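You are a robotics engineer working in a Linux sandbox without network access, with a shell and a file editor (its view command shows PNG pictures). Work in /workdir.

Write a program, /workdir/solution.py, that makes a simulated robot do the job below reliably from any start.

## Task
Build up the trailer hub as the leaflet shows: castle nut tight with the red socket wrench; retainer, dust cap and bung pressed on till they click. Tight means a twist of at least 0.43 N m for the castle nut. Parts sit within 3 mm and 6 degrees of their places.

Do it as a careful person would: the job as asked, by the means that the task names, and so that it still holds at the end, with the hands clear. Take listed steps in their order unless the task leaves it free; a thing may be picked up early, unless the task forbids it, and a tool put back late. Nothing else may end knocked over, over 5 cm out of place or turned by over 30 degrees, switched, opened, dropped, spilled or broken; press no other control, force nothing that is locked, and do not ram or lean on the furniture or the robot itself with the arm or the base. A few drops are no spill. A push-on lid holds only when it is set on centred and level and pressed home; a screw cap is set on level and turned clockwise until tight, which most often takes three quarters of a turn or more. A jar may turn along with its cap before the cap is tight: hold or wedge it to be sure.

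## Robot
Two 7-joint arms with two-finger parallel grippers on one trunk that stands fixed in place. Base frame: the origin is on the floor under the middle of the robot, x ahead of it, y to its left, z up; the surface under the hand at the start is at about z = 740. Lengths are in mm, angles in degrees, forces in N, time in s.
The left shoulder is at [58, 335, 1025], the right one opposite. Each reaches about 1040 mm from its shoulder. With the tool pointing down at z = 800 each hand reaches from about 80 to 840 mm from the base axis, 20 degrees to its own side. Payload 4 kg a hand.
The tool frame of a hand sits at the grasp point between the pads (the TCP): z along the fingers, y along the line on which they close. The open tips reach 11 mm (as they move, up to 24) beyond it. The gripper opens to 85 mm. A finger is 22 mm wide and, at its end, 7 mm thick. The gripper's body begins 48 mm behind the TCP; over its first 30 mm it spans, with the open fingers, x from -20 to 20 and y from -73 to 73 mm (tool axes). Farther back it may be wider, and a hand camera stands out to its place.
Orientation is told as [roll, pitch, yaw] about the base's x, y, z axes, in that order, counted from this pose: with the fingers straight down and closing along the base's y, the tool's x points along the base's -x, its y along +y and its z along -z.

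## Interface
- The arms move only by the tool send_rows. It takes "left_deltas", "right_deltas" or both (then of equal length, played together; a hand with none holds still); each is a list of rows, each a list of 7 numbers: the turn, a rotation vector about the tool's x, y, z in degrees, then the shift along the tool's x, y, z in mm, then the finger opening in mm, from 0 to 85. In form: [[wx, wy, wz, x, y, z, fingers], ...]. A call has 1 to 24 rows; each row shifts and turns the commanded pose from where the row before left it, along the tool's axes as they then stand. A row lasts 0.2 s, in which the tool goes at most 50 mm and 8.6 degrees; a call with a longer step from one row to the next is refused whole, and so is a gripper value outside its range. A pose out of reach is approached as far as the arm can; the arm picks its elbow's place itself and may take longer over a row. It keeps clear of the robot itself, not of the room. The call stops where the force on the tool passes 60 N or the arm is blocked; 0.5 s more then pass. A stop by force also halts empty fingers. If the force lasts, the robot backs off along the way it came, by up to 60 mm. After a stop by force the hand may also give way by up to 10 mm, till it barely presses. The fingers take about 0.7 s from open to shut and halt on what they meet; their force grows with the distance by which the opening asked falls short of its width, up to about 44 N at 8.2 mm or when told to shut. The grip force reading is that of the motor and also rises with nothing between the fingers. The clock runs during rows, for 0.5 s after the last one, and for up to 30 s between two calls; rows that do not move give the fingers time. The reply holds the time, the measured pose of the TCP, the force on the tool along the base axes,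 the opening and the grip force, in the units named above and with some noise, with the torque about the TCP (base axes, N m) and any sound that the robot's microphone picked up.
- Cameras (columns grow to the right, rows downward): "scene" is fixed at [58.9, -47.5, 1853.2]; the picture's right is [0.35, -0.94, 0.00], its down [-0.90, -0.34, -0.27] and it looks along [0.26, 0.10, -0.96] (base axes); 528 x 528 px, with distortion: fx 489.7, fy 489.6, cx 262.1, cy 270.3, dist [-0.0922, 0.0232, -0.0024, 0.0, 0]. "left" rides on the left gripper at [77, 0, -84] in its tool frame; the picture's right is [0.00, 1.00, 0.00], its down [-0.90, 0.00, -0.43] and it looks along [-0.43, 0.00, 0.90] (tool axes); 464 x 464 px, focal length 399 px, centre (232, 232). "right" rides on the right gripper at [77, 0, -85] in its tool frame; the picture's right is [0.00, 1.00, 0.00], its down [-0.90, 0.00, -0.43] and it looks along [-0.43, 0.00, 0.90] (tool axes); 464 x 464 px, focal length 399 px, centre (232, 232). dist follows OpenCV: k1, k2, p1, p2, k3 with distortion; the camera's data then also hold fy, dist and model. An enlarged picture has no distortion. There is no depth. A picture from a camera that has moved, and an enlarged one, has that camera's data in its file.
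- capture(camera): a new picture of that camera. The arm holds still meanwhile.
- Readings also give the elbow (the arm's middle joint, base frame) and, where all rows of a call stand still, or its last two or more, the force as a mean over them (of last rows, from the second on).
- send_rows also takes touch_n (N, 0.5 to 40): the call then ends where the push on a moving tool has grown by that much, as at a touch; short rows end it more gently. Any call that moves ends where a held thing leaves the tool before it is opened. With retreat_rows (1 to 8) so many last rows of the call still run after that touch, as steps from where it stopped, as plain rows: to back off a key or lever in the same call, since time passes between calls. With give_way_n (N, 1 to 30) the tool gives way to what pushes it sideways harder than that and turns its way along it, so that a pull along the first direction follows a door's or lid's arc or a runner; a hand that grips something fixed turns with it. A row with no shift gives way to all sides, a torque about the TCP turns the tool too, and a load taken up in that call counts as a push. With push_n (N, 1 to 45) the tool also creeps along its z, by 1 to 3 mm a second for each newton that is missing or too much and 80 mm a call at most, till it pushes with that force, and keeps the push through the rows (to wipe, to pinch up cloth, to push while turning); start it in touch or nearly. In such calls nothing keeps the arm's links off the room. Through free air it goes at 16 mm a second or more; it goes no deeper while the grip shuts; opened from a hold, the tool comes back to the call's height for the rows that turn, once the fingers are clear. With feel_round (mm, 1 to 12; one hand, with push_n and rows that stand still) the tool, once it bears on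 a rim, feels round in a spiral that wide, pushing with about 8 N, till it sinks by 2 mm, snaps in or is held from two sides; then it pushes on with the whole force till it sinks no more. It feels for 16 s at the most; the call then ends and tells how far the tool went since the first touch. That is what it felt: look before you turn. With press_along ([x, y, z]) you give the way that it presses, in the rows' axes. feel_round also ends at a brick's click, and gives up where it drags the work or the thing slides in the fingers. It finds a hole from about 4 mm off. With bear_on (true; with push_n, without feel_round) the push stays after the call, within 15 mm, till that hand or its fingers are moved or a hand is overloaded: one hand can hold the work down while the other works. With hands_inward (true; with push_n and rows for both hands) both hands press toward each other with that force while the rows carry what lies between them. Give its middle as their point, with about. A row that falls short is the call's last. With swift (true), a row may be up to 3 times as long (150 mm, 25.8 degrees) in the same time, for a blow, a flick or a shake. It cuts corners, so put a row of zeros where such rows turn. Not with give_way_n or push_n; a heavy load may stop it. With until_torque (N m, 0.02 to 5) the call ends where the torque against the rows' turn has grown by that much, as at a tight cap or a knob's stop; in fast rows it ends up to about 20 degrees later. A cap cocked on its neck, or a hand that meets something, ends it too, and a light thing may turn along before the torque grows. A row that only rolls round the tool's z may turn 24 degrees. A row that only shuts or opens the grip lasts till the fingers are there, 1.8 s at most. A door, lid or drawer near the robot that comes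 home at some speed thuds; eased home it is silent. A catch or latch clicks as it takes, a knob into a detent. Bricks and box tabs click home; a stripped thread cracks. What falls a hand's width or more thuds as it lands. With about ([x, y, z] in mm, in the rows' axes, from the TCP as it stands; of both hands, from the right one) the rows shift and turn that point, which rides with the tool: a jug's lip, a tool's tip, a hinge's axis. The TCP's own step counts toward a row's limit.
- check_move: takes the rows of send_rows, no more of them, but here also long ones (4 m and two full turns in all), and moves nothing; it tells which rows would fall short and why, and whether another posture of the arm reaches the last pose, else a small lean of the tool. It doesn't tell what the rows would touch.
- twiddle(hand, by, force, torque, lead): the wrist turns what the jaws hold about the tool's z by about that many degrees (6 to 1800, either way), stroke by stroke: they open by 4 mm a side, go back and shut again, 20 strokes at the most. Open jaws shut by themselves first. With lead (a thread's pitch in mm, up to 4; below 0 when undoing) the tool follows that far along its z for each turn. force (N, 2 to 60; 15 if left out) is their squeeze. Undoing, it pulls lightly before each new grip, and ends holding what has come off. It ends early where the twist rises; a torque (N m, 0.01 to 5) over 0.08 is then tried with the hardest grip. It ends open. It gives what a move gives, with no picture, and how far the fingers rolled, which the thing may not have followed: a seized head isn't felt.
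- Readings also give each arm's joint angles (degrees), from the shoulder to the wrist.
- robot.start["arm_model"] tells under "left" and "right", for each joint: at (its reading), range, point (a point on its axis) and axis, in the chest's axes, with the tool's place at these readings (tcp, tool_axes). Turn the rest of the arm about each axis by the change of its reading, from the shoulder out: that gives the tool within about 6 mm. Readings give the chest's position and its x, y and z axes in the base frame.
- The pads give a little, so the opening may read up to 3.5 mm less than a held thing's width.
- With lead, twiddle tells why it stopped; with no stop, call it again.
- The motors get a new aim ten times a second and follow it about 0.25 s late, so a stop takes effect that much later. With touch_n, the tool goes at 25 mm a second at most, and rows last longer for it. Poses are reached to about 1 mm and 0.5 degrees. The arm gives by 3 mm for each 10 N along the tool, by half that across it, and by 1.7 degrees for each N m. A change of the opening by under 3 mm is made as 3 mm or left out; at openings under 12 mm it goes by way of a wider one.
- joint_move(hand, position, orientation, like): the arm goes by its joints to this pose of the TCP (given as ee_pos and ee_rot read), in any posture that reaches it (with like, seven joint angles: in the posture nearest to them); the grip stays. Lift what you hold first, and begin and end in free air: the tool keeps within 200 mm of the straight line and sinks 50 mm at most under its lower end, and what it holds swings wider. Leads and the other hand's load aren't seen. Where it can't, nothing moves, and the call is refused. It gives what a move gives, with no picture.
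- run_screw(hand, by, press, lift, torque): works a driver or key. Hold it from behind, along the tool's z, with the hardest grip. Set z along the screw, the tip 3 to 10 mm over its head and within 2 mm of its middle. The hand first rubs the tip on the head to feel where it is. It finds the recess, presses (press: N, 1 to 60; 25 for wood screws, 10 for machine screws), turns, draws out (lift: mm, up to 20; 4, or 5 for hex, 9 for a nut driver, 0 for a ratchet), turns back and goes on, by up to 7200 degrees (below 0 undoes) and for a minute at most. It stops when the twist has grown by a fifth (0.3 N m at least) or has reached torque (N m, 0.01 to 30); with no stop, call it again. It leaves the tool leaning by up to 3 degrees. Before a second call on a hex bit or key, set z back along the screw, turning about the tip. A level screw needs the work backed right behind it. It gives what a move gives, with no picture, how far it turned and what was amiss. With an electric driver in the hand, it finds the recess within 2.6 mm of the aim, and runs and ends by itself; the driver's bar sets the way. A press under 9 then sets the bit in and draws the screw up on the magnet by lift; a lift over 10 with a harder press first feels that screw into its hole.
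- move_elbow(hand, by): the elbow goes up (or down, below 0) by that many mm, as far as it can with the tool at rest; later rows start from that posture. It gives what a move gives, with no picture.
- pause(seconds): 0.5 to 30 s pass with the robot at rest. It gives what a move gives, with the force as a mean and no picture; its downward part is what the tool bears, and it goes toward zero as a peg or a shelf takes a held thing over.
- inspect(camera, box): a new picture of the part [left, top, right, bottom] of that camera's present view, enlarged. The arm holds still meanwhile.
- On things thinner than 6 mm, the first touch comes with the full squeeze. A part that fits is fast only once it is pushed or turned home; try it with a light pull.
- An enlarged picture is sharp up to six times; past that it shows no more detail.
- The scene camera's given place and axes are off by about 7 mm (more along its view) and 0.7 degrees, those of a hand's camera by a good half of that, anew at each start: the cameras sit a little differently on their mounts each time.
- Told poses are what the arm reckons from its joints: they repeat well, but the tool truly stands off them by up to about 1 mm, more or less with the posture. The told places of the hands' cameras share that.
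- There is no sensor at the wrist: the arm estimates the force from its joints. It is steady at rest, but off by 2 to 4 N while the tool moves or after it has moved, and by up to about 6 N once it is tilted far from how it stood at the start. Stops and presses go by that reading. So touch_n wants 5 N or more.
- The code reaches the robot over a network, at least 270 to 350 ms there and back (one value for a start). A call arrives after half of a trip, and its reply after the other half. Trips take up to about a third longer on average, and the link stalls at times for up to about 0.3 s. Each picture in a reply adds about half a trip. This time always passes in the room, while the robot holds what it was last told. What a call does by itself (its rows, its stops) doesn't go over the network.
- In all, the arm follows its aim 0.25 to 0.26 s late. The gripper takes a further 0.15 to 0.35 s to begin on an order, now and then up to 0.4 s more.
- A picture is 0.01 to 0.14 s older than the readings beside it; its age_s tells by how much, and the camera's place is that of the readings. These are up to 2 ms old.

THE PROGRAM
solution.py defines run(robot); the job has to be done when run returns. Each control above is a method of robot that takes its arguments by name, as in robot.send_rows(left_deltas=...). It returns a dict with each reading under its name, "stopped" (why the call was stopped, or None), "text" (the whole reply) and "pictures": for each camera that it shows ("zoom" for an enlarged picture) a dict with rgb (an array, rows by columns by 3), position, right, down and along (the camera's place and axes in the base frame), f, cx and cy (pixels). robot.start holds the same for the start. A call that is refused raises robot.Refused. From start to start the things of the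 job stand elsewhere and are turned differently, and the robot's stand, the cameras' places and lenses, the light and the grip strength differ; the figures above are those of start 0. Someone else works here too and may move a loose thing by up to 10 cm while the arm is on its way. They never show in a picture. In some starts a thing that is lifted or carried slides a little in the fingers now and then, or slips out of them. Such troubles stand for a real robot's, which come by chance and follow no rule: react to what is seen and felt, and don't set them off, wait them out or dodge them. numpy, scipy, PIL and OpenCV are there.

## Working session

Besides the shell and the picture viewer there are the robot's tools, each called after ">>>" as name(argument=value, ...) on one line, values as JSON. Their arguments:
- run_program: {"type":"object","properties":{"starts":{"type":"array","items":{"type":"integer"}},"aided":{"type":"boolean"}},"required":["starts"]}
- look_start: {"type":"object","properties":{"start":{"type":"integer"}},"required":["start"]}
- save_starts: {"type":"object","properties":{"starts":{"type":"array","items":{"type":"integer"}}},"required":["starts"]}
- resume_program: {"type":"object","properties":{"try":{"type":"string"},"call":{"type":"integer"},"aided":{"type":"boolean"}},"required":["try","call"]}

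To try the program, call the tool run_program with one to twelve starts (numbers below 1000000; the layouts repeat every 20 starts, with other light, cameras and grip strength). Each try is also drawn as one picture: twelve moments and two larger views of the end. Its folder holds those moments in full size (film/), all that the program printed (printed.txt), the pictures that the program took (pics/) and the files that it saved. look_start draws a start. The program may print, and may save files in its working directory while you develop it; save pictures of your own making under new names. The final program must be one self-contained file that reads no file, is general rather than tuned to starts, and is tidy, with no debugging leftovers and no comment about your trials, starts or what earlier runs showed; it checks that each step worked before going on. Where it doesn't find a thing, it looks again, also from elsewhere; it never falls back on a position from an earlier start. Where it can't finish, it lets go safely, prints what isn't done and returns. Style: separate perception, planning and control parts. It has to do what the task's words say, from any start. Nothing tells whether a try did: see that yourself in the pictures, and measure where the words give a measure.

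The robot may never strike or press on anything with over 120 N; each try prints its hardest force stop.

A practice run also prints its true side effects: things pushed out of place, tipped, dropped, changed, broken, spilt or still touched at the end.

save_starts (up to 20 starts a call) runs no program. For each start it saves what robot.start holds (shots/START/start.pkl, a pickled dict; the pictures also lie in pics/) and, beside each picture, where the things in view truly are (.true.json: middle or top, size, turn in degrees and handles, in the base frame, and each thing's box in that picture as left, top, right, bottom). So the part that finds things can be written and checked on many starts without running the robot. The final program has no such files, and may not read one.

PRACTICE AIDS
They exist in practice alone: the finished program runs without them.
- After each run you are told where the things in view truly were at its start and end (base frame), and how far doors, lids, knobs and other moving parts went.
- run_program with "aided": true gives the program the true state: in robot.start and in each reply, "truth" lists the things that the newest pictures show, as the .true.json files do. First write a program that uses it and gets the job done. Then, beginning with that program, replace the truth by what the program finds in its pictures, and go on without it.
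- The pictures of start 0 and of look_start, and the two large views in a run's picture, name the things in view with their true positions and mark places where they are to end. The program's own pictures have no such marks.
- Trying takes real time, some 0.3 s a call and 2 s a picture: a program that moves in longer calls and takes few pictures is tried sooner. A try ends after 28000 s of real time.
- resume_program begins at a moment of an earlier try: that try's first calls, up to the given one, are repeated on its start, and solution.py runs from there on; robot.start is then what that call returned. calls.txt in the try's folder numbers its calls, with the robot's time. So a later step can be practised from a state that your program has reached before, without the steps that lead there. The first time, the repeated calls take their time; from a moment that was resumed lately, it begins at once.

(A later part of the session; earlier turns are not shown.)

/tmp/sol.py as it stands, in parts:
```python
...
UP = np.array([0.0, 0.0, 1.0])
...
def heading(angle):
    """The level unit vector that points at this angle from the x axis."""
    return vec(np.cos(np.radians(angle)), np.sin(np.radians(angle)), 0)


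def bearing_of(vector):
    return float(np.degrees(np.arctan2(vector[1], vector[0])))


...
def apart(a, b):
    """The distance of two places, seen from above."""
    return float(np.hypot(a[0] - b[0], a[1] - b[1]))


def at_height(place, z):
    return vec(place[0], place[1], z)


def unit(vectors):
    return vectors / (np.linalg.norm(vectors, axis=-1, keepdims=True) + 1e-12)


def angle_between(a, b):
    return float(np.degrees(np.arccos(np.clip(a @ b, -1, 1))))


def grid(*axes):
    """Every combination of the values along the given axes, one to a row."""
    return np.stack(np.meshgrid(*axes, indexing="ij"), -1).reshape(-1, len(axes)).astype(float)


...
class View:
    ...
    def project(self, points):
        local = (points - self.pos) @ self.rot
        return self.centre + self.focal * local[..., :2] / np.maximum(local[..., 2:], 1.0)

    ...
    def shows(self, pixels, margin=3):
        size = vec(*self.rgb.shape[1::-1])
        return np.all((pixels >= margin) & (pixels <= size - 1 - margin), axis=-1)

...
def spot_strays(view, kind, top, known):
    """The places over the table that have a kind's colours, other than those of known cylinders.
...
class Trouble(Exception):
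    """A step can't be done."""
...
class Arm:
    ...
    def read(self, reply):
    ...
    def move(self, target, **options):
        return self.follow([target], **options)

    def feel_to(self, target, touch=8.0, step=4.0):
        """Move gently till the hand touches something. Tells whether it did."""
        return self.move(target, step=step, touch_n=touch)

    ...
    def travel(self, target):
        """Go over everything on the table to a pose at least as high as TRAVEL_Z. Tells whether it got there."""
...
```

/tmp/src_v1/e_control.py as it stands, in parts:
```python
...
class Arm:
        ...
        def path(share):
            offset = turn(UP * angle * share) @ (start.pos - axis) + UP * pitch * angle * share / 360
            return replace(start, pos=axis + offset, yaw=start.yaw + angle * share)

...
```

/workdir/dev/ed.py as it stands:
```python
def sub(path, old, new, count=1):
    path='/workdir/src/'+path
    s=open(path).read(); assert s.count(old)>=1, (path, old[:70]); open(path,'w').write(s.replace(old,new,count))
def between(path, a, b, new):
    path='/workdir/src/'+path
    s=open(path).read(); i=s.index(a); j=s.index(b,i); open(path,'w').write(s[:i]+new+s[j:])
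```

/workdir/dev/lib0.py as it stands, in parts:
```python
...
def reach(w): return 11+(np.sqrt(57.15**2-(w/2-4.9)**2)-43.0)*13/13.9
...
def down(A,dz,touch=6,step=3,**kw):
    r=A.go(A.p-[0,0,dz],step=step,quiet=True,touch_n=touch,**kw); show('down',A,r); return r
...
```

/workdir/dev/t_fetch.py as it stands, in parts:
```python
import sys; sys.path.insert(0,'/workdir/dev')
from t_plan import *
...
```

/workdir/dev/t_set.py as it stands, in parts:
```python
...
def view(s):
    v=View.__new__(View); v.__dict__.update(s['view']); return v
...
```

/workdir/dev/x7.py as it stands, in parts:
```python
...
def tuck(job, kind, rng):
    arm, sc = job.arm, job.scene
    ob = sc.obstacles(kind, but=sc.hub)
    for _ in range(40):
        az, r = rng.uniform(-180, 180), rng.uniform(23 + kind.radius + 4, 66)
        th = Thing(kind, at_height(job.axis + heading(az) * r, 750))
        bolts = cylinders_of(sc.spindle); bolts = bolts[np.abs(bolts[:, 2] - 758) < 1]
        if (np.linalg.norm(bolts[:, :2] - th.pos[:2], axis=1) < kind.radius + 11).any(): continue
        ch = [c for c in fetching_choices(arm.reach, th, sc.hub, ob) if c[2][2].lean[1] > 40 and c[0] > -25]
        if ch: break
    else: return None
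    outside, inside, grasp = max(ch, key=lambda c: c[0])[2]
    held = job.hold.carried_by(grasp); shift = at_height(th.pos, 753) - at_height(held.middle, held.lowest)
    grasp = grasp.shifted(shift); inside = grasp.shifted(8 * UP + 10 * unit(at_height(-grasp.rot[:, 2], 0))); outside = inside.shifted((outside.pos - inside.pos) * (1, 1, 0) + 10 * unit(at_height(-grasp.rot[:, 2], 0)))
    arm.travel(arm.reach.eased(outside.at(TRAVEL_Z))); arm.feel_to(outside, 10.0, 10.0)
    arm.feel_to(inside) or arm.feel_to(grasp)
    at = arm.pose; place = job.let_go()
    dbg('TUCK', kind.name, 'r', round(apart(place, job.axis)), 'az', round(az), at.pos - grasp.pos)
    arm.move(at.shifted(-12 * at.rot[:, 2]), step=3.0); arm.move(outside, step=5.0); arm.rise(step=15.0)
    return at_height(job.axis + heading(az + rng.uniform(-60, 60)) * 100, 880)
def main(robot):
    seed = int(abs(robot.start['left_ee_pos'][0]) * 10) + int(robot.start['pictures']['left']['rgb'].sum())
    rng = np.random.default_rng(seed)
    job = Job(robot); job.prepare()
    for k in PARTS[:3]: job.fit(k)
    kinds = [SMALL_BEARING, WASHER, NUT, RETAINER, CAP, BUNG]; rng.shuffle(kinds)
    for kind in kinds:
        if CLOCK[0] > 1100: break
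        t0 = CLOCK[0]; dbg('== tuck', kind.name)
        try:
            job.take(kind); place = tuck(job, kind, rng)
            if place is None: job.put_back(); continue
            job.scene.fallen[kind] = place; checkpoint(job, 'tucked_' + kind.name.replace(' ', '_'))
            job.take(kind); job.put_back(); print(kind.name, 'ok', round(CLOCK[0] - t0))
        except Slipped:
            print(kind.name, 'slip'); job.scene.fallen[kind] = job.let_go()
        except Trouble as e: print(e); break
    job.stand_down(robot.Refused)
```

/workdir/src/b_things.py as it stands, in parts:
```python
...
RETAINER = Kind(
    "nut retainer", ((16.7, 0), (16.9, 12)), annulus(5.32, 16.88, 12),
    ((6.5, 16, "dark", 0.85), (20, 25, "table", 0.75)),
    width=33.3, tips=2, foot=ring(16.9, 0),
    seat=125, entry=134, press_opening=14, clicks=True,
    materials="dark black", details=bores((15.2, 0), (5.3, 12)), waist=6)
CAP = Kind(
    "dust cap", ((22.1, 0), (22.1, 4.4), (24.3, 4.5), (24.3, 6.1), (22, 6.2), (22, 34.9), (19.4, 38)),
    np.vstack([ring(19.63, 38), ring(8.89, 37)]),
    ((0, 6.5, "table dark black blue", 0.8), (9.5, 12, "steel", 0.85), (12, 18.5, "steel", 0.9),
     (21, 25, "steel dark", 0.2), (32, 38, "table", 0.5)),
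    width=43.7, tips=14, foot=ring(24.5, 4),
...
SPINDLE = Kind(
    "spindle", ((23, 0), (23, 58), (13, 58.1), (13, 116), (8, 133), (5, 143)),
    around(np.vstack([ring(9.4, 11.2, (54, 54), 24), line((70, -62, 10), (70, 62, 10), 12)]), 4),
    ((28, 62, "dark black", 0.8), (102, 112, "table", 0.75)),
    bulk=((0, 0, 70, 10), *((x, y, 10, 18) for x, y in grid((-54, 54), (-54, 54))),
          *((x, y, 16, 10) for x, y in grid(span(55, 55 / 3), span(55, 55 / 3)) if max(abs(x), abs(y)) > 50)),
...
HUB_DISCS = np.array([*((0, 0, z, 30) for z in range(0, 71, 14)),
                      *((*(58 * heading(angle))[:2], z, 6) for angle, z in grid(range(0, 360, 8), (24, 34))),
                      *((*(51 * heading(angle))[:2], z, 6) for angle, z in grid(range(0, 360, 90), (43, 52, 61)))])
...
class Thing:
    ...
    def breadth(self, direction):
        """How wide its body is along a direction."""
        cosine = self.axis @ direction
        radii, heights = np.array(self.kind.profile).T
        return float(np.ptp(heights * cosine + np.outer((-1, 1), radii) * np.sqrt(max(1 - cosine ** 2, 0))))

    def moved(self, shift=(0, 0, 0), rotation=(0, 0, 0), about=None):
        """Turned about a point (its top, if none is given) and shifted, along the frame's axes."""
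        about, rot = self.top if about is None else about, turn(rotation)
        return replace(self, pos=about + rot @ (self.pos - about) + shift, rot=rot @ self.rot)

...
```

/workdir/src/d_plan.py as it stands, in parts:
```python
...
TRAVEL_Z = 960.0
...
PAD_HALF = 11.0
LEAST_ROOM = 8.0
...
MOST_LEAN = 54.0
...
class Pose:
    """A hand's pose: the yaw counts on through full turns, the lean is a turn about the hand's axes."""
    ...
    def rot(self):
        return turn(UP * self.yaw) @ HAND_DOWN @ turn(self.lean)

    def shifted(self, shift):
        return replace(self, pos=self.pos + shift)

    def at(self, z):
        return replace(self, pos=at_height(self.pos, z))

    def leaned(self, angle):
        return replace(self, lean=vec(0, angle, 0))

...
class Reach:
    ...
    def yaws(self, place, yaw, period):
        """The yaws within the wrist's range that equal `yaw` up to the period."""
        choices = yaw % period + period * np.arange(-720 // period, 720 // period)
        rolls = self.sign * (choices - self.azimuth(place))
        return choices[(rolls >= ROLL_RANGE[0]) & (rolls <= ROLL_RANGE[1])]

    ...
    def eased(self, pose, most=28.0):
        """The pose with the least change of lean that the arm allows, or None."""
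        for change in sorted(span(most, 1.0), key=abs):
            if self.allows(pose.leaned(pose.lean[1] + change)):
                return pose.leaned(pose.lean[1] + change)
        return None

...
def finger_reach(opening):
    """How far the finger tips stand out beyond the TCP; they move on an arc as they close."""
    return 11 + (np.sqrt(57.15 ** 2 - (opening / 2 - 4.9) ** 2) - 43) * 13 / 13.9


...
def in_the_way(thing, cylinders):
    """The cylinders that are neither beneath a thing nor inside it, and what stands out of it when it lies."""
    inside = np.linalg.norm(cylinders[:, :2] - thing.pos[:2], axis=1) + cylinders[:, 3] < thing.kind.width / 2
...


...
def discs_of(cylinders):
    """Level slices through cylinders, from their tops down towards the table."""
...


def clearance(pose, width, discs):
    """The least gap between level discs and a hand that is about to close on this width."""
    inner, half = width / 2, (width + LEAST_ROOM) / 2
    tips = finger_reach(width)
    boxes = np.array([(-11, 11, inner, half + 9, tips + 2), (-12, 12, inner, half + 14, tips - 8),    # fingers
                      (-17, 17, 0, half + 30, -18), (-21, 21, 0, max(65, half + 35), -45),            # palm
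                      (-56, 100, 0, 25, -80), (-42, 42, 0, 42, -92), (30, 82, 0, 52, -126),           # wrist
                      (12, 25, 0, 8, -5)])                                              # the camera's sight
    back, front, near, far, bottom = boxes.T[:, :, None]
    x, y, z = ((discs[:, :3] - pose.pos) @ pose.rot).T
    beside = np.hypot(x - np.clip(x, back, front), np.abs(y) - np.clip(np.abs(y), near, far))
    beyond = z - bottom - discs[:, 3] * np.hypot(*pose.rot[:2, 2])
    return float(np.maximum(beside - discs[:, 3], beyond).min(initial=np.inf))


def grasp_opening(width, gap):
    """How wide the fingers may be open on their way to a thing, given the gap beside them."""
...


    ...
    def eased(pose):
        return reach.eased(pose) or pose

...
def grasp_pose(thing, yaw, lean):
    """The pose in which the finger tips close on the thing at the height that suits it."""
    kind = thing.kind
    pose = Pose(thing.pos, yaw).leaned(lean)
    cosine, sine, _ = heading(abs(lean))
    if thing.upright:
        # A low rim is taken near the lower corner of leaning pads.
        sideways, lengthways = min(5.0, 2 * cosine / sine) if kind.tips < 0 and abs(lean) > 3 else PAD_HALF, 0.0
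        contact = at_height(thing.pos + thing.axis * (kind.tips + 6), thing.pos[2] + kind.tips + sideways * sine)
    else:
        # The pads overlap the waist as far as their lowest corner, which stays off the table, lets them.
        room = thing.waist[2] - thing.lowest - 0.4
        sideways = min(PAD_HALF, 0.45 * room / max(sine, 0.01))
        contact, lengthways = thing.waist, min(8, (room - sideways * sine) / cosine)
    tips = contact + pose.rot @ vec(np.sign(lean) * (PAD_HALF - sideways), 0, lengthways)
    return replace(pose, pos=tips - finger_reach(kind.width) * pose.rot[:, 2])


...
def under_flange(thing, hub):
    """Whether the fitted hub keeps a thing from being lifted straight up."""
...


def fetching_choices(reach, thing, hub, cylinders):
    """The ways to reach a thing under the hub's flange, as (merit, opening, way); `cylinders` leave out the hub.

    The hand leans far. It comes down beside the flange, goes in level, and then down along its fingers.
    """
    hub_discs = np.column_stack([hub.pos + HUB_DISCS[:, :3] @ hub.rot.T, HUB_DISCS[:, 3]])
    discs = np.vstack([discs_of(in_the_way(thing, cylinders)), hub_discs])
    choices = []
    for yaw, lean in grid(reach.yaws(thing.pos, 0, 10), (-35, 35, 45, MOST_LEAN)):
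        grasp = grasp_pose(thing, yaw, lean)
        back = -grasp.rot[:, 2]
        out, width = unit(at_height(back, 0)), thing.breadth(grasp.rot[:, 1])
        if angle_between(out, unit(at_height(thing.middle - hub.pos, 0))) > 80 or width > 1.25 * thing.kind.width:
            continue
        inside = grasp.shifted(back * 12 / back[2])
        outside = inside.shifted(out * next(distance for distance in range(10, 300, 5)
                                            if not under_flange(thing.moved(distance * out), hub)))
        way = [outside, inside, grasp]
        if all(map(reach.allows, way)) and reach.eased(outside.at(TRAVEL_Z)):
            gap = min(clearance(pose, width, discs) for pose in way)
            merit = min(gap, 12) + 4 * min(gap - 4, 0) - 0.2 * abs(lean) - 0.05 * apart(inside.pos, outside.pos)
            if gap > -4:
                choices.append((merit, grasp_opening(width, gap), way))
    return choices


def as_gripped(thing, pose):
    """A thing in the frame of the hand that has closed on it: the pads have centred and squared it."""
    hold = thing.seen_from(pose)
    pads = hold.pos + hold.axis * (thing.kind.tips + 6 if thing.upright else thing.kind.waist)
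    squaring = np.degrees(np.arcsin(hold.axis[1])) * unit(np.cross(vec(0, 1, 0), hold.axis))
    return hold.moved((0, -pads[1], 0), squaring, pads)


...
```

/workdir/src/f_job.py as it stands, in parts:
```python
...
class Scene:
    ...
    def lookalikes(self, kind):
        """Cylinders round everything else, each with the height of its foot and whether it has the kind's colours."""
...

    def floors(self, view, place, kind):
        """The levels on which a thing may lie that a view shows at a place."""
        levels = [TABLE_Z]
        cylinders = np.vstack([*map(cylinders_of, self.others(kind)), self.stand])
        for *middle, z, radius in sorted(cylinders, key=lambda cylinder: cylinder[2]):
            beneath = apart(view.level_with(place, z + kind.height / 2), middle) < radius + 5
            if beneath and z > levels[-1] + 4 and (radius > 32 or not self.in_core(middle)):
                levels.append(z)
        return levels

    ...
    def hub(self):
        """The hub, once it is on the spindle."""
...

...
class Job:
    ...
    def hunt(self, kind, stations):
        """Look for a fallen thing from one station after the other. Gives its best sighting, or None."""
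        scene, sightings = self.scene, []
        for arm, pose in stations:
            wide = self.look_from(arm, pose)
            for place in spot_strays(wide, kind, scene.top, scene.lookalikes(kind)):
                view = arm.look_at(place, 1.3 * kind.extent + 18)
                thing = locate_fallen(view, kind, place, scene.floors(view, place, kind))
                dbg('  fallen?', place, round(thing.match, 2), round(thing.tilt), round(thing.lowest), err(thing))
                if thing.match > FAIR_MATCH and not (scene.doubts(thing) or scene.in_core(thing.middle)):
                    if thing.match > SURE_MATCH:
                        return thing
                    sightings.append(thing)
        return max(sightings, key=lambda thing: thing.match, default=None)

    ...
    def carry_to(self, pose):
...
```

View /tmp/m.png

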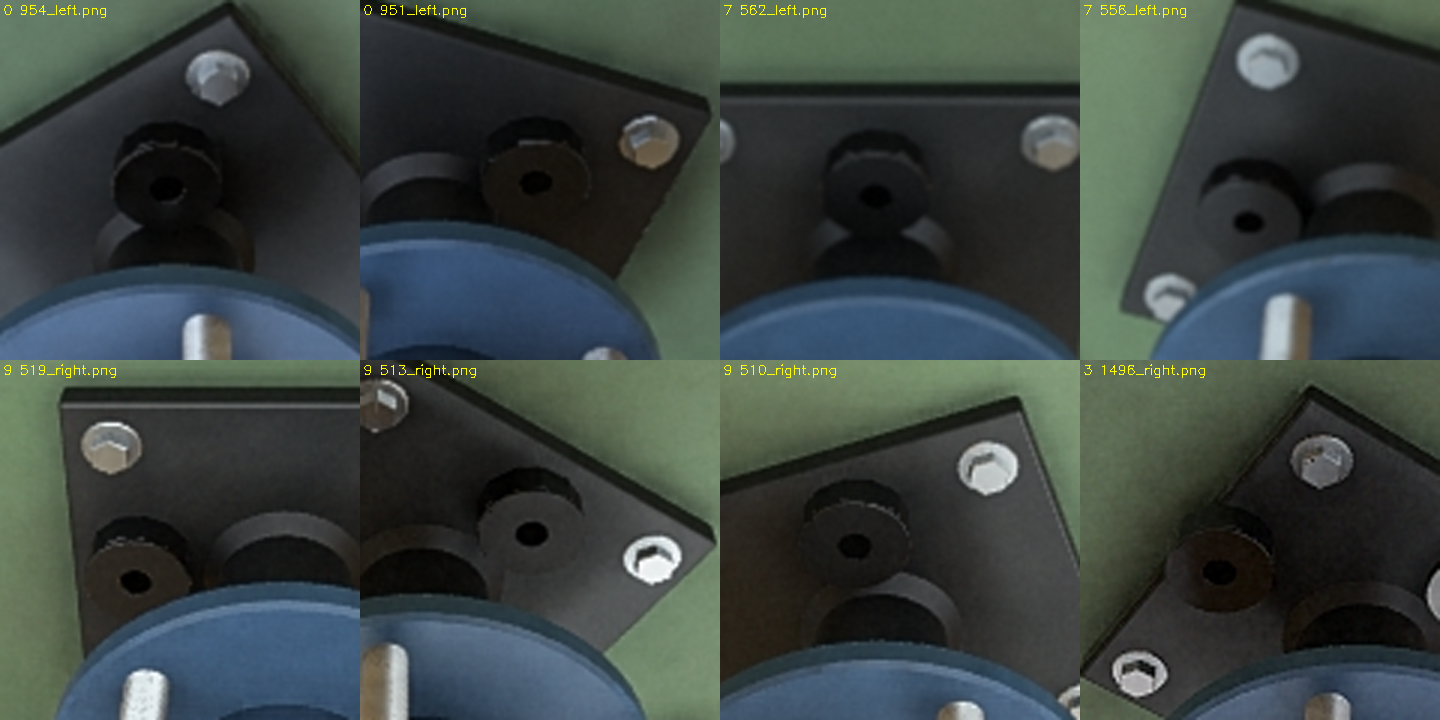

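```bash
cd /workdir; for s in 1 2 5 12 14 16 17 19; do echo "=== $s"; awk '/== tuck/{f=1} f' runs/047_start$s/dbg.txt | grep "TUCK\|fetch\|pinched\|fallen?" | awk '/fallen\?/{ if (match($0,/\] [0-9.]+ /)) { m=substr($0,RSTART+2,RLENGTH-3)+0; if (m>0.5) buf=buf $0 "\n"}; next} /fetch/{printf "%s", buf} {buf=""; print}' | cut -c1-120 | head -24; done
```

```text
=== 1
 395 TUCK castle nut r 63 az 112 [0.6 1.3 1.5]
 407   fallen? [560. 114. 750.] 0.78 0 750 e(-1.8 2.3 0.0 y-1 t0)
 438   fallen? [570.7 109.  750. ] 0.94 0 750 e(0.9 0.4 0.0 y0 t0)
 438   fetch left r 60 az 108 from 70 roll 92 lean 54.0 merit -6 open 37
 478   pinched [ 0.  -0.1 -0. ] 0.0 [ 0.7 -1.2 -1. ]
 505   fallen? [557.8 101.  750. ] 0.65 0 750 e(0.3 0.1 0.0 y0 t0)
 513   fallen? [562.1  92.7 750. ] 0.9 0 750 e(1.1 0.0 0.0 y1 t0)
 513   fetch right r 50 az 115 from 140 roll 262 lean 54.0 merit -21 open 32
 546   pinched [-0.1  0.3 -0.6] 25.2 [1.7 0.3 1.7]
 696 TUCK small bearing r 60 az -101 [ 0.6  0.3 -1.5]
 708   fallen? [567.9  -6.5 750. ] 0.67 0 750 e(-0.8 0.6 0.5 t0)
 717   fallen? [587.5  -9.5 750. ] 0.57 0 750 e(-0.3 0.8 0.5 t0)
 749   fallen? [593.7 -13.6 750. ] 0.69 0 750 e(0.9 1.1 0.5 t0)
 775   fallen? [560.   7. 750.] 0.96 0 750 e(-0.6 3.4 0.5 t0)
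 775   fetch right r 47 az -92 from -90 roll 122 lean 54.0 merit -23 open 47
 810   pinched [ 0.4 -0.4 -0.4] 38.3 [-0.4  0.   1.9]
 971 TUCK dust cap r 64 az 173 [1.2 0.9 0.5]
=== 2
 415 TUCK dust cap r 63 az 171 [1.6 0.2 0.6]
 677 TUCK castle nut r 61 az -105 [-0.1 -1.1 -0.5]
 706   fallen? [410.2   1.2 750. ] 0.69 0 750 e(-0.3 -0.4 0.0 y1 t0)
 714   fallen? [410.4   7.2 750. ] 0.93 0 750 e(-1.3 0.2 -0.0 y1 t0)
 714   fetch left r 51 az -114 from -140 roll 266 lean 54.0 merit -21 open 32
 750   pinched [-0.1  0.1  0.3] 0.0 [ 1.2 -0.9 -1.6]
 811   fallen? [454.7  24.7 750. ] 0.98 0 750 e(-1.6 1.3 0.0 y0 t0)
 811   fetch right r 38 az -57 from -60 roll 100 lean 54.0 merit -40 open 32
 845   pinched [ 0.1  0.2 -0.1] 24.5 [-0.2  0.2 -4. ]
 957 TUCK rubber bung r 52 az 129 [  0.7  -0.5 140.2]
=== 5
 396 TUCK small bearing r 64 az -73 [-1.5 -0.3  0.5]
 409   fallen? [446.8 -58.9 750. ] 0.94 0 750 e(1.6 1.1 0.5 t0)
 409   fetch right r 55 az -63 from -40 roll 74 lean 54.0 merit -24 open 47
 445   pinched [-0.4  0.1  0.9] 36.9 [1.7 0.  0.1]
 509 TUCK dust cap r 58 az 107 [ 0.5 -0.3 -2. ]
 781 TUCK rubber bung r 58 az 165 [-1.1  0.4 -0.7]
 804   fallen? [383.2  17.2 750. ] 0.73 0 750 e(1.0 -0.1 0.0 t0)
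 819   fallen? [384.3  24.9 750. ] 0.68 0 750 e(1.9 1.4 0.0 t0)
 834   fallen? [392.   15.3 750. ] 0.79 0 750 e(1.2 -0.7 0.0 t0)
 857   fallen? [385.    6.4 750. ] 0.9 0 750 e(1.2 -0.4 0.0 t0)
 857   fetch left r 50 az 162 from -170 roll 237 lean 54.0 merit -20 open 34
 884   pinched [ 0.2  0.2 -0.2] 24.5 [ 0.1 -1.2  0.3]
1002 TUCK castle nut r 56 az 21 [-1.1 -0.3  0.9]
1015   fallen? [483.8  13.3 750. ] 0.78 0 750 e(0.8 0.7 0.0 y1 t0)
1032   fallen? [487.   15.3 750. ] 0.65 0 750 e(1.2 0.3 -0.0 y0 t0)
1040   fallen? [483.7  10.9 750. ] 0.77 0 750 e(1.5 -0.4 0.0 y0 t0)
1049   fallen? [481.2  15.2 750. ] 0.94 0 750 e(0.7 0.3 0.0 y0 t0)
1049   fetch left r 52 az 15 from 60 roll 95 lean 54.0 merit -21 open 32
1085   pinched [-0.1 -0.1 -0.2] 24.5 [ 2.6 -0.6 -0.4]
=== 12
 389 TUCK rubber bung r 58 az 27 [0.2 0.6 0.2]
 402   fallen? [524.5 172.3 750. ] 0.7 0 750 e(-1.1 0.7 0.0 t0)
 418   fallen? [531.8 171.3 750. ] 0.55 0 750 e(-0.8 0.1 0.0 t0)
 424   fallen? [530.2 163.8 750. ] 0.78 0 750 e(-1.3 -0.2 0.0 t0)
 431   fallen? [521.7 162.8 750. ] 0.86 0 750 e(-1.4 -0.1 0.0 t0)
 431   fetch left r 50 az 23 from 70 roll 87 lean 54.0 merit -36 open 34
 460   pinched [-0.1  0.8 -0.2] 22.4 [-1.3 -2.5  3.3]
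 499   fallen? [527.9 162.5 750. ] 0.79 0 750 e(-1.1 -0.5 0.0 t0)
 507   fallen? [519. 161. 750.] 0.92 0 750 e(-1.8 -0.1 -0.0 t0)
 507   fetch left r 47 az 22 from 70 roll 88 lean 54.0 merit -85 open 34
 545   pinched [ 0.3  0.2 -0. ] 23.6 [ 0.8 -2.3  2.9]
 665 TUCK small bearing r 66 az -167 [-0.3 -0.8 -0.5]
 683   fallen? [413.8 152.1 750. ] 0.85 0 750 e(-0.5 -0.0 0.5 t0)
 683   fetch left r 59 az -178 from -170 roll 38 lean -35.0 merit -1 open 49
 711   pinched [-0.2 -0.7  1.3] 36.7 [ 0.1 -2.1  4. ]
 829 TUCK dust cap r 61 az 100 [ 0.2 -0.6 -0.1]
1093 TUCK castle nut r 58 az -92 [0.3 0.3 0.1]
1120   fallen? [475.3  99.  750. ] 0.56 0 750 e(-4.0 -4.6 0.0 y4 t0)
1138   fallen? [471.2 118.7 750. ] 0.86 0 750 e(-10.7 4.1 0.0 y4 t0)
1138   fetch right r 40 az -108 from -110 roll 157 lean 54.0 merit -36 open 32
1167   pinched [ 1.1 -3.7  3. ] 0.0 [-2.9 -7.   7.5]
1226   fallen? [460.7 120.2 750. ] 0.89 0 750 e(-10.9 4.3 -0.0 y4 t0)
1284   fallen? [470.5 115.2 750. ] 0.59 0 750 e(-0.4 -0.8 0.0 y0 t0)
1301   fallen? [460.8 120.5 750. ] 0.86 0 750 e(-10.4 4.3 0.0 y4 t0)
=== 14
 352 TUCK spindle washer r 63 az 95 [-0.2  1.  -0.6]
 448 TUCK small bearing r 57 az 95 [ 1.7 -1.3 -0.2]
 511   fallen? [487.5 159.1 750. ] 0.66 0 750 e(0.4 1.2 0.5 t0)
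 550   fallen? [485. 159. 750.] 0.69 0 750 e(-0.0 2.6 0.5 t0)
 550   fetch left r 45 az 98 from 100 roll 123 lean 54.0 merit -31 open 47
 585   pinched [-0.3  9.8  6.3] 0.0 [-5.2 16.  15.8]
 660   fallen? [491.8 158.8 750. ] 0.62 0 750 e(0.3 1.3 0.5 t0)
 699   fallen? [490.2 158.8 750. ] 0.65 0 750 e(0.1 2.3 0.5 t0)
 699   fetch left r 44 az 91 from 70 roll 92 lean 54.0 merit -65 open 47
 743   pinched [ 5.1 10.9  6.7] 0.0 [ 1.9 -0.2  0.9]
 822   fallen? [491.7 158.3 750. ] 0.6 0 750 e(0.8 1.1 0.5 t0)
 866   fallen? [490. 159. 750.] 0.62 0 750 e(-0.1 1.9 0.5 t0)
 993   fallen? [491.8 158.8 750. ] 0.57 0 750 e(0.5 1.2 0.5 t0)
1033   fallen? [490.7 159.1 750. ] 0.66 0 750 e(0.4 2.1 0.5 t0)
1033   fetch left r 44 az 92 from 120 roll 143 lean 54.0 merit -87 open 47
1076   pinched [ 0.2  0.2 -0. ] 36.6 [ 2.4 -2.7  2.6]
=== 16
 441 TUCK rubber bung r 46 az 102 [ 0.3 -2.1 -2.1]
 496   fallen? [432.4  42.7 750. ] 0.75 0 750 e(1.3 3.0 0.0 t0)
 521   fallen? [432.4  28.8 750. ] 0.83 0 750 e(2.8 -0.1 0.0 t0)
 521   fetch left r 39 az 94 from 90 roll 127 lean 54.0 merit -46 open 34
 558   pinched [-0.1  1.9  2.1] 14.5 [-0.3  0.3  3.8]
=== 17
 422 TUCK castle nut r 46 az -85 [-0.9 -0.2 -0.4]
 447   fallen? [483.6 -44.  750. ] 0.54 0 750 e(-0.3 -1.1 -0.0 y-0 t0)
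 454   fallen? [488.4 -36.5 750. ] 0.91 0 750 e(1.8 -1.8 0.0 y-1 t0)
 454   fetch right r 40 az -83 from -80 roll 113 lean 54.0 merit -35 open 32
 487   pinched [ 1.5 -3.1  1.9] 0.0 [ 2.8 -4.7  5. ]
=== 19
 346 TUCK spindle washer r 54 az -84 [0.5 1.5 0.5]
 359   fallen? [436.  44. 750.] 0.78 0 750 e(0.3 0.5 0.0 t0)
 366   fallen? [441.3  44.1 750. ] 0.69 0 750 e(0.8 0.2 0.0 t0)
 394   fallen? [441.4  40.  750. ] 0.61 0 750 e(1.6 -0.9 0.0 t0)
 416   fallen? [440.4  48.1 750. ] 0.94 0 750 e(1.4 2.1 -0.0 t0)
 416   fetch right r 47 az -77 from -100 roll 145 lean 54.0 merit -29 open 41
 449   pinched [-1.9  1.8  1.7] 31.9 [-4.3 -2.5 10.8]
 604 TUCK nut retainer r 64 az 90 [-38.5  -8.2  70.6]
 731 TUCK dust cap r 65 az -100 [  2.1  -1.3 152.5]
```

```bash
cd /workdir; cat > /tmp/e5.py <<'E'
import sys; sys.path.insert(0,'/workdir/dev')
from ed import *
between('d_plan.py','def clearance(','    x, y, z = ((discs','''def clearance(pose, width, discs, blind=False):
    """The least gap between level discs and a hand that is about to close on this width.

    Unless the hand works blind, its camera's sight of the fingers counts as a part of it.
    """
    inner, half = width / 2, (width + LEAST_ROOM) / 2
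    tips = finger_reach(width)
    boxes = [(-11, 11, inner, half + 9, tips + 2), (-12, 12, inner, half + 14, tips - 8),      # fingers
             (-17, 17, 0, half + 30, -18), (-21, 21, 0, max(65, half + 35), -45),              # palm
             (-56, 100, 0, 25, -80), (-42, 42, 0, 42, -92), (30, 82, 0, 52, -126)]             # wrist
    back, front, near, far, bottom = np.array(boxes if blind else [*boxes, (12, 25, 0, 8, -5)]).T[:, :, None]
''')
between('d_plan.py','def fetching_choices(','def as_gripped(','''def fetching_pose(thing, yaw, lean):
    """The pose in which the lowest corners of far leaning pads reach just past the middle of a thing, low down."""
    kind, pose = thing.kind, Pose(thing.middle, yaw).leaned(lean)
    waist = kind.tips + 6 if thing.upright else thing.waist[2] - thing.lowest
    height = max(waist - 14, min(kind.tips, 0.5) if thing.upright else 0.5)
    corner = at_height(thing.middle if thing.upright else thing.waist, thing.lowest + height)
    tips = corner + unit(at_height(pose.rot[:, 2], 0)) + np.sign(lean) * PAD_HALF * pose.rot[:, 0]
    return replace(pose, pos=tips - finger_reach(thing.breadth(pose.rot[:, 1])) * pose.rot[:, 2])


def fetching_choices(reach, thing, hub, cylinders):
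    """The ways to reach a thing under the hub's flange, as (merit, opening, way); `cylinders` leave out the hub.

    The hand leans far. It comes down beside the flange, goes in level, and then down along its fingers.
    """
    hub_discs = np.column_stack([hub.pos + HUB_DISCS[:, :3] @ hub.rot.T, HUB_DISCS[:, 3]])
    discs = np.vstack([discs_of(in_the_way(thing, cylinders)), hub_discs])
    choices = []
    for yaw, lean in grid(reach.yaws(thing.pos, 0, 10), (-35, 35, 45, MOST_LEAN)):
        grasp = fetching_pose(thing, yaw, lean)
        back = -grasp.rot[:, 2]
        out, width = unit(at_height(back, 0)), thing.breadth(grasp.rot[:, 1])
        if angle_between(out, unit(at_height(thing.middle - hub.pos, 0))) > 80 or width > 1.25 * thing.kind.width:
            continue
        inside = grasp.shifted(back * 12 / back[2])
        outside = inside.shifted(out * next(distance for distance in range(10, 300, 5)
                                            if not under_flange(thing.moved(distance * out), hub)))
        way = [outside, inside, grasp]
        if all(map(reach.allows, way)) and reach.eased(outside.at(TRAVEL_Z)):
            gap = min(clearance(pose, width, discs, blind=True) for pose in way)
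            merit = min(gap, 12) + 4 * min(gap - 6, 0) - 0.1 * abs(lean) - 0.1 * apart(inside.pos, outside.pos)
            if gap > -4:
                choices.append((merit, grasp_opening(width, gap), way))
    return choices


''')
sub('d_plan.py','min(5.0, 2 * cosine / sine) if kind.tips','5.0 if kind.tips')
sub('f_job.py','''    def floors(self, view, place, kind):''','''    def hiding_places(self, view, kind):
        """Places on the spindle's plate that a slantwise view shows, for a thing that has the plate's colours."""
        offset = view.pos - self.spindle.pos
        if kind.materials != SPINDLE.materials or angle_between(unit(offset), UP) < 35:
            return []
        places = (self.spindle.pos + 52 * heading(bearing_of(offset) + angle) + 16 * UP for angle in (0, -40, 40))
        return [place for place in places if view.shows(view.project(place), margin=30)]

    def floors(self, view, place, kind):''')
sub('f_job.py','''            for place in spot_strays(wide, kind, scene.top, scene.lookalikes(kind)):''','''            for place in spot_strays(wide, kind, scene.top, scene.lookalikes(kind)) + scene.hiding_places(wide, kind):''')
E
python3 /tmp/e5.py; dev/final.sh; python3 - <<'E'
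s=open('/workdir/dev/x7.py').read()
s=s.replace("c[0] > -25]","c[0] > -15]").replace("if CLOCK[0] > 1100: break","if CLOCK[0] > 900: break").replace("rng.shuffle(kinds)","rng.shuffle(kinds); kinds.remove(CAP); kinds.insert(0, RETAINER) if seed % 2 else 0")
s=s.replace("def main(robot):","_hunt = Job.hunt\ndef hunt(job, *a):\n    if CLOCK[0] > 1250: raise Trouble('time')\n    return _hunt(job, *a)\nJob.hunt = hunt\ndef main(robot):")
s=s.replace("arm.travel(arm.reach.eased(outside.at(TRAVEL_Z))); arm.feel_to(outside, 10.0, 10.0)","job.carry_to(outside.shifted(15 * UP).leaned(20)); arm.move(outside.shifted(15 * UP), turn_step=4.0); arm.feel_to(outside, 10.0, 10.0)")
open('/workdir/dev/x7.py','w').write(s)
E
dev/build.sh dev/dbg.py dev/x7.py;  OMP_NUM_THREADS=1 python3 dev/t_fetch.py 1 | head -50 | awk 'NR%2'; grep -n "materials=" src/b_things.py | grep dark
```

```text
unused top: []
spindle  [479. 150.]  fetch right r 51 az -68 from -50 roll 94 lean 45.0 merit -25 open 41 0.2
spindle  [431.  -1.]  fetch left r 46 az 104 from 110 roll 148 lean 45.0 merit -30 open 41 0.2
spindle  [580.  50.]  fetch left r 62 az 166 from 130 roll 160 lean 45.0 merit -21 open 41 0.2
spindle  [480. -50.]  fetch left r 58 az 100 from 80 roll 117 lean 54.0 merit -19 open 41 0.2
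spindle  [431.  -1.]  fetch left r 45 az 33 from 30 roll 66 lean 45.0 merit -19 open 41 0.2
small be [531. -49.]  fetch left r 60 az 115 from 140 roll 176 lean 45.0 merit -16 open 33 0.2
small be [481.  49.]  fetch right r 52 az 136 from 140 roll 269 lean 54.0 merit -7 open 39 0.2
small be [480. -50.]  fetch right r 43 az -79 from -100 roll 128 lean 54.0 merit -44 open 44 0.2
small be [481.  49.]  fetch left r 69 az 62 from 120 roll 146 lean 54.0 merit -14 open 45 0.1
small be [480. -50.]  fetch left r 66 az -104 from -150 roll 259 lean 54.0 merit -15 open 38 0.2
castle n [580.  50.]  fetch right r 51 az -86 from -90 roll 122 lean 54.0 merit -2 open 38 0.2
castle n [580.  50.]  fetch right r 67 az -25 from -70 roll 101 lean 45.0 merit -31 open 32 0.1
castle n [531. -49.]  fetch left r 44 az 179 from 180 roll 223 lean 54.0 merit -22 open 32 0.2
castle n [531. -49.]  fetch left r 49 az -134 from -140 roll 265 lean 54.0 merit -5 open 34 0.2
castle n [531.  -0.]  fetch left r 48 az 82 from 80 roll 110 lean 54.0 merit -4 open 34 0.2
dust cap [580.  50.]  fetch right r 47 az -67 from -70 roll 102 lean 54.0 merit -24 open 58 0.1
dust cap [429. 100.]  fetch left r 53 az 68 from 70 roll 94 lean 54.0 merit -26 open 63 0.1
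dust cap [431.  -1.]  fetch right r 58 az 171 from 150 roll 258 lean 54.0 merit -18 open 61 0.2
dust cap [431.  49.]  fetch left r 51 az 89 from 100 roll 131 lean 54.0 merit -17 open 57 0.1
dust cap [531. -49.]  fetch right r 56 az -100 from -120 roll 146 lean 54.0 merit -20 open 60 0.1
rubber b [480. -50.]  fetch left r 46 az 37 from 40 roll 77 lean 54.0 merit -24 open 34 0.1
rubber b [530.   1.]  fetch left r 60 az -113 from -130 roll 271 lean 35.0 merit -23 open 34 0.2
rubber b [430.   0.]  fetch right r 40 az -81 from -80 roll 117 lean 54.0 merit -44 open 34 0.2
rubber b [431.  49.]  fetch left r 60 az 107 from 50 roll 81 lean 54.0 merit -24 open 34 0.2
rubber b [429. 100.]  fetch left r 45 az -86 from -90 roll 308 lean 54.0 merit -21 open 34 0.2
178:    materials="dark black", details=bores((15.2, 0), (5.3, 12)), waist=6)
200:    period=90, materials="dark black")
```

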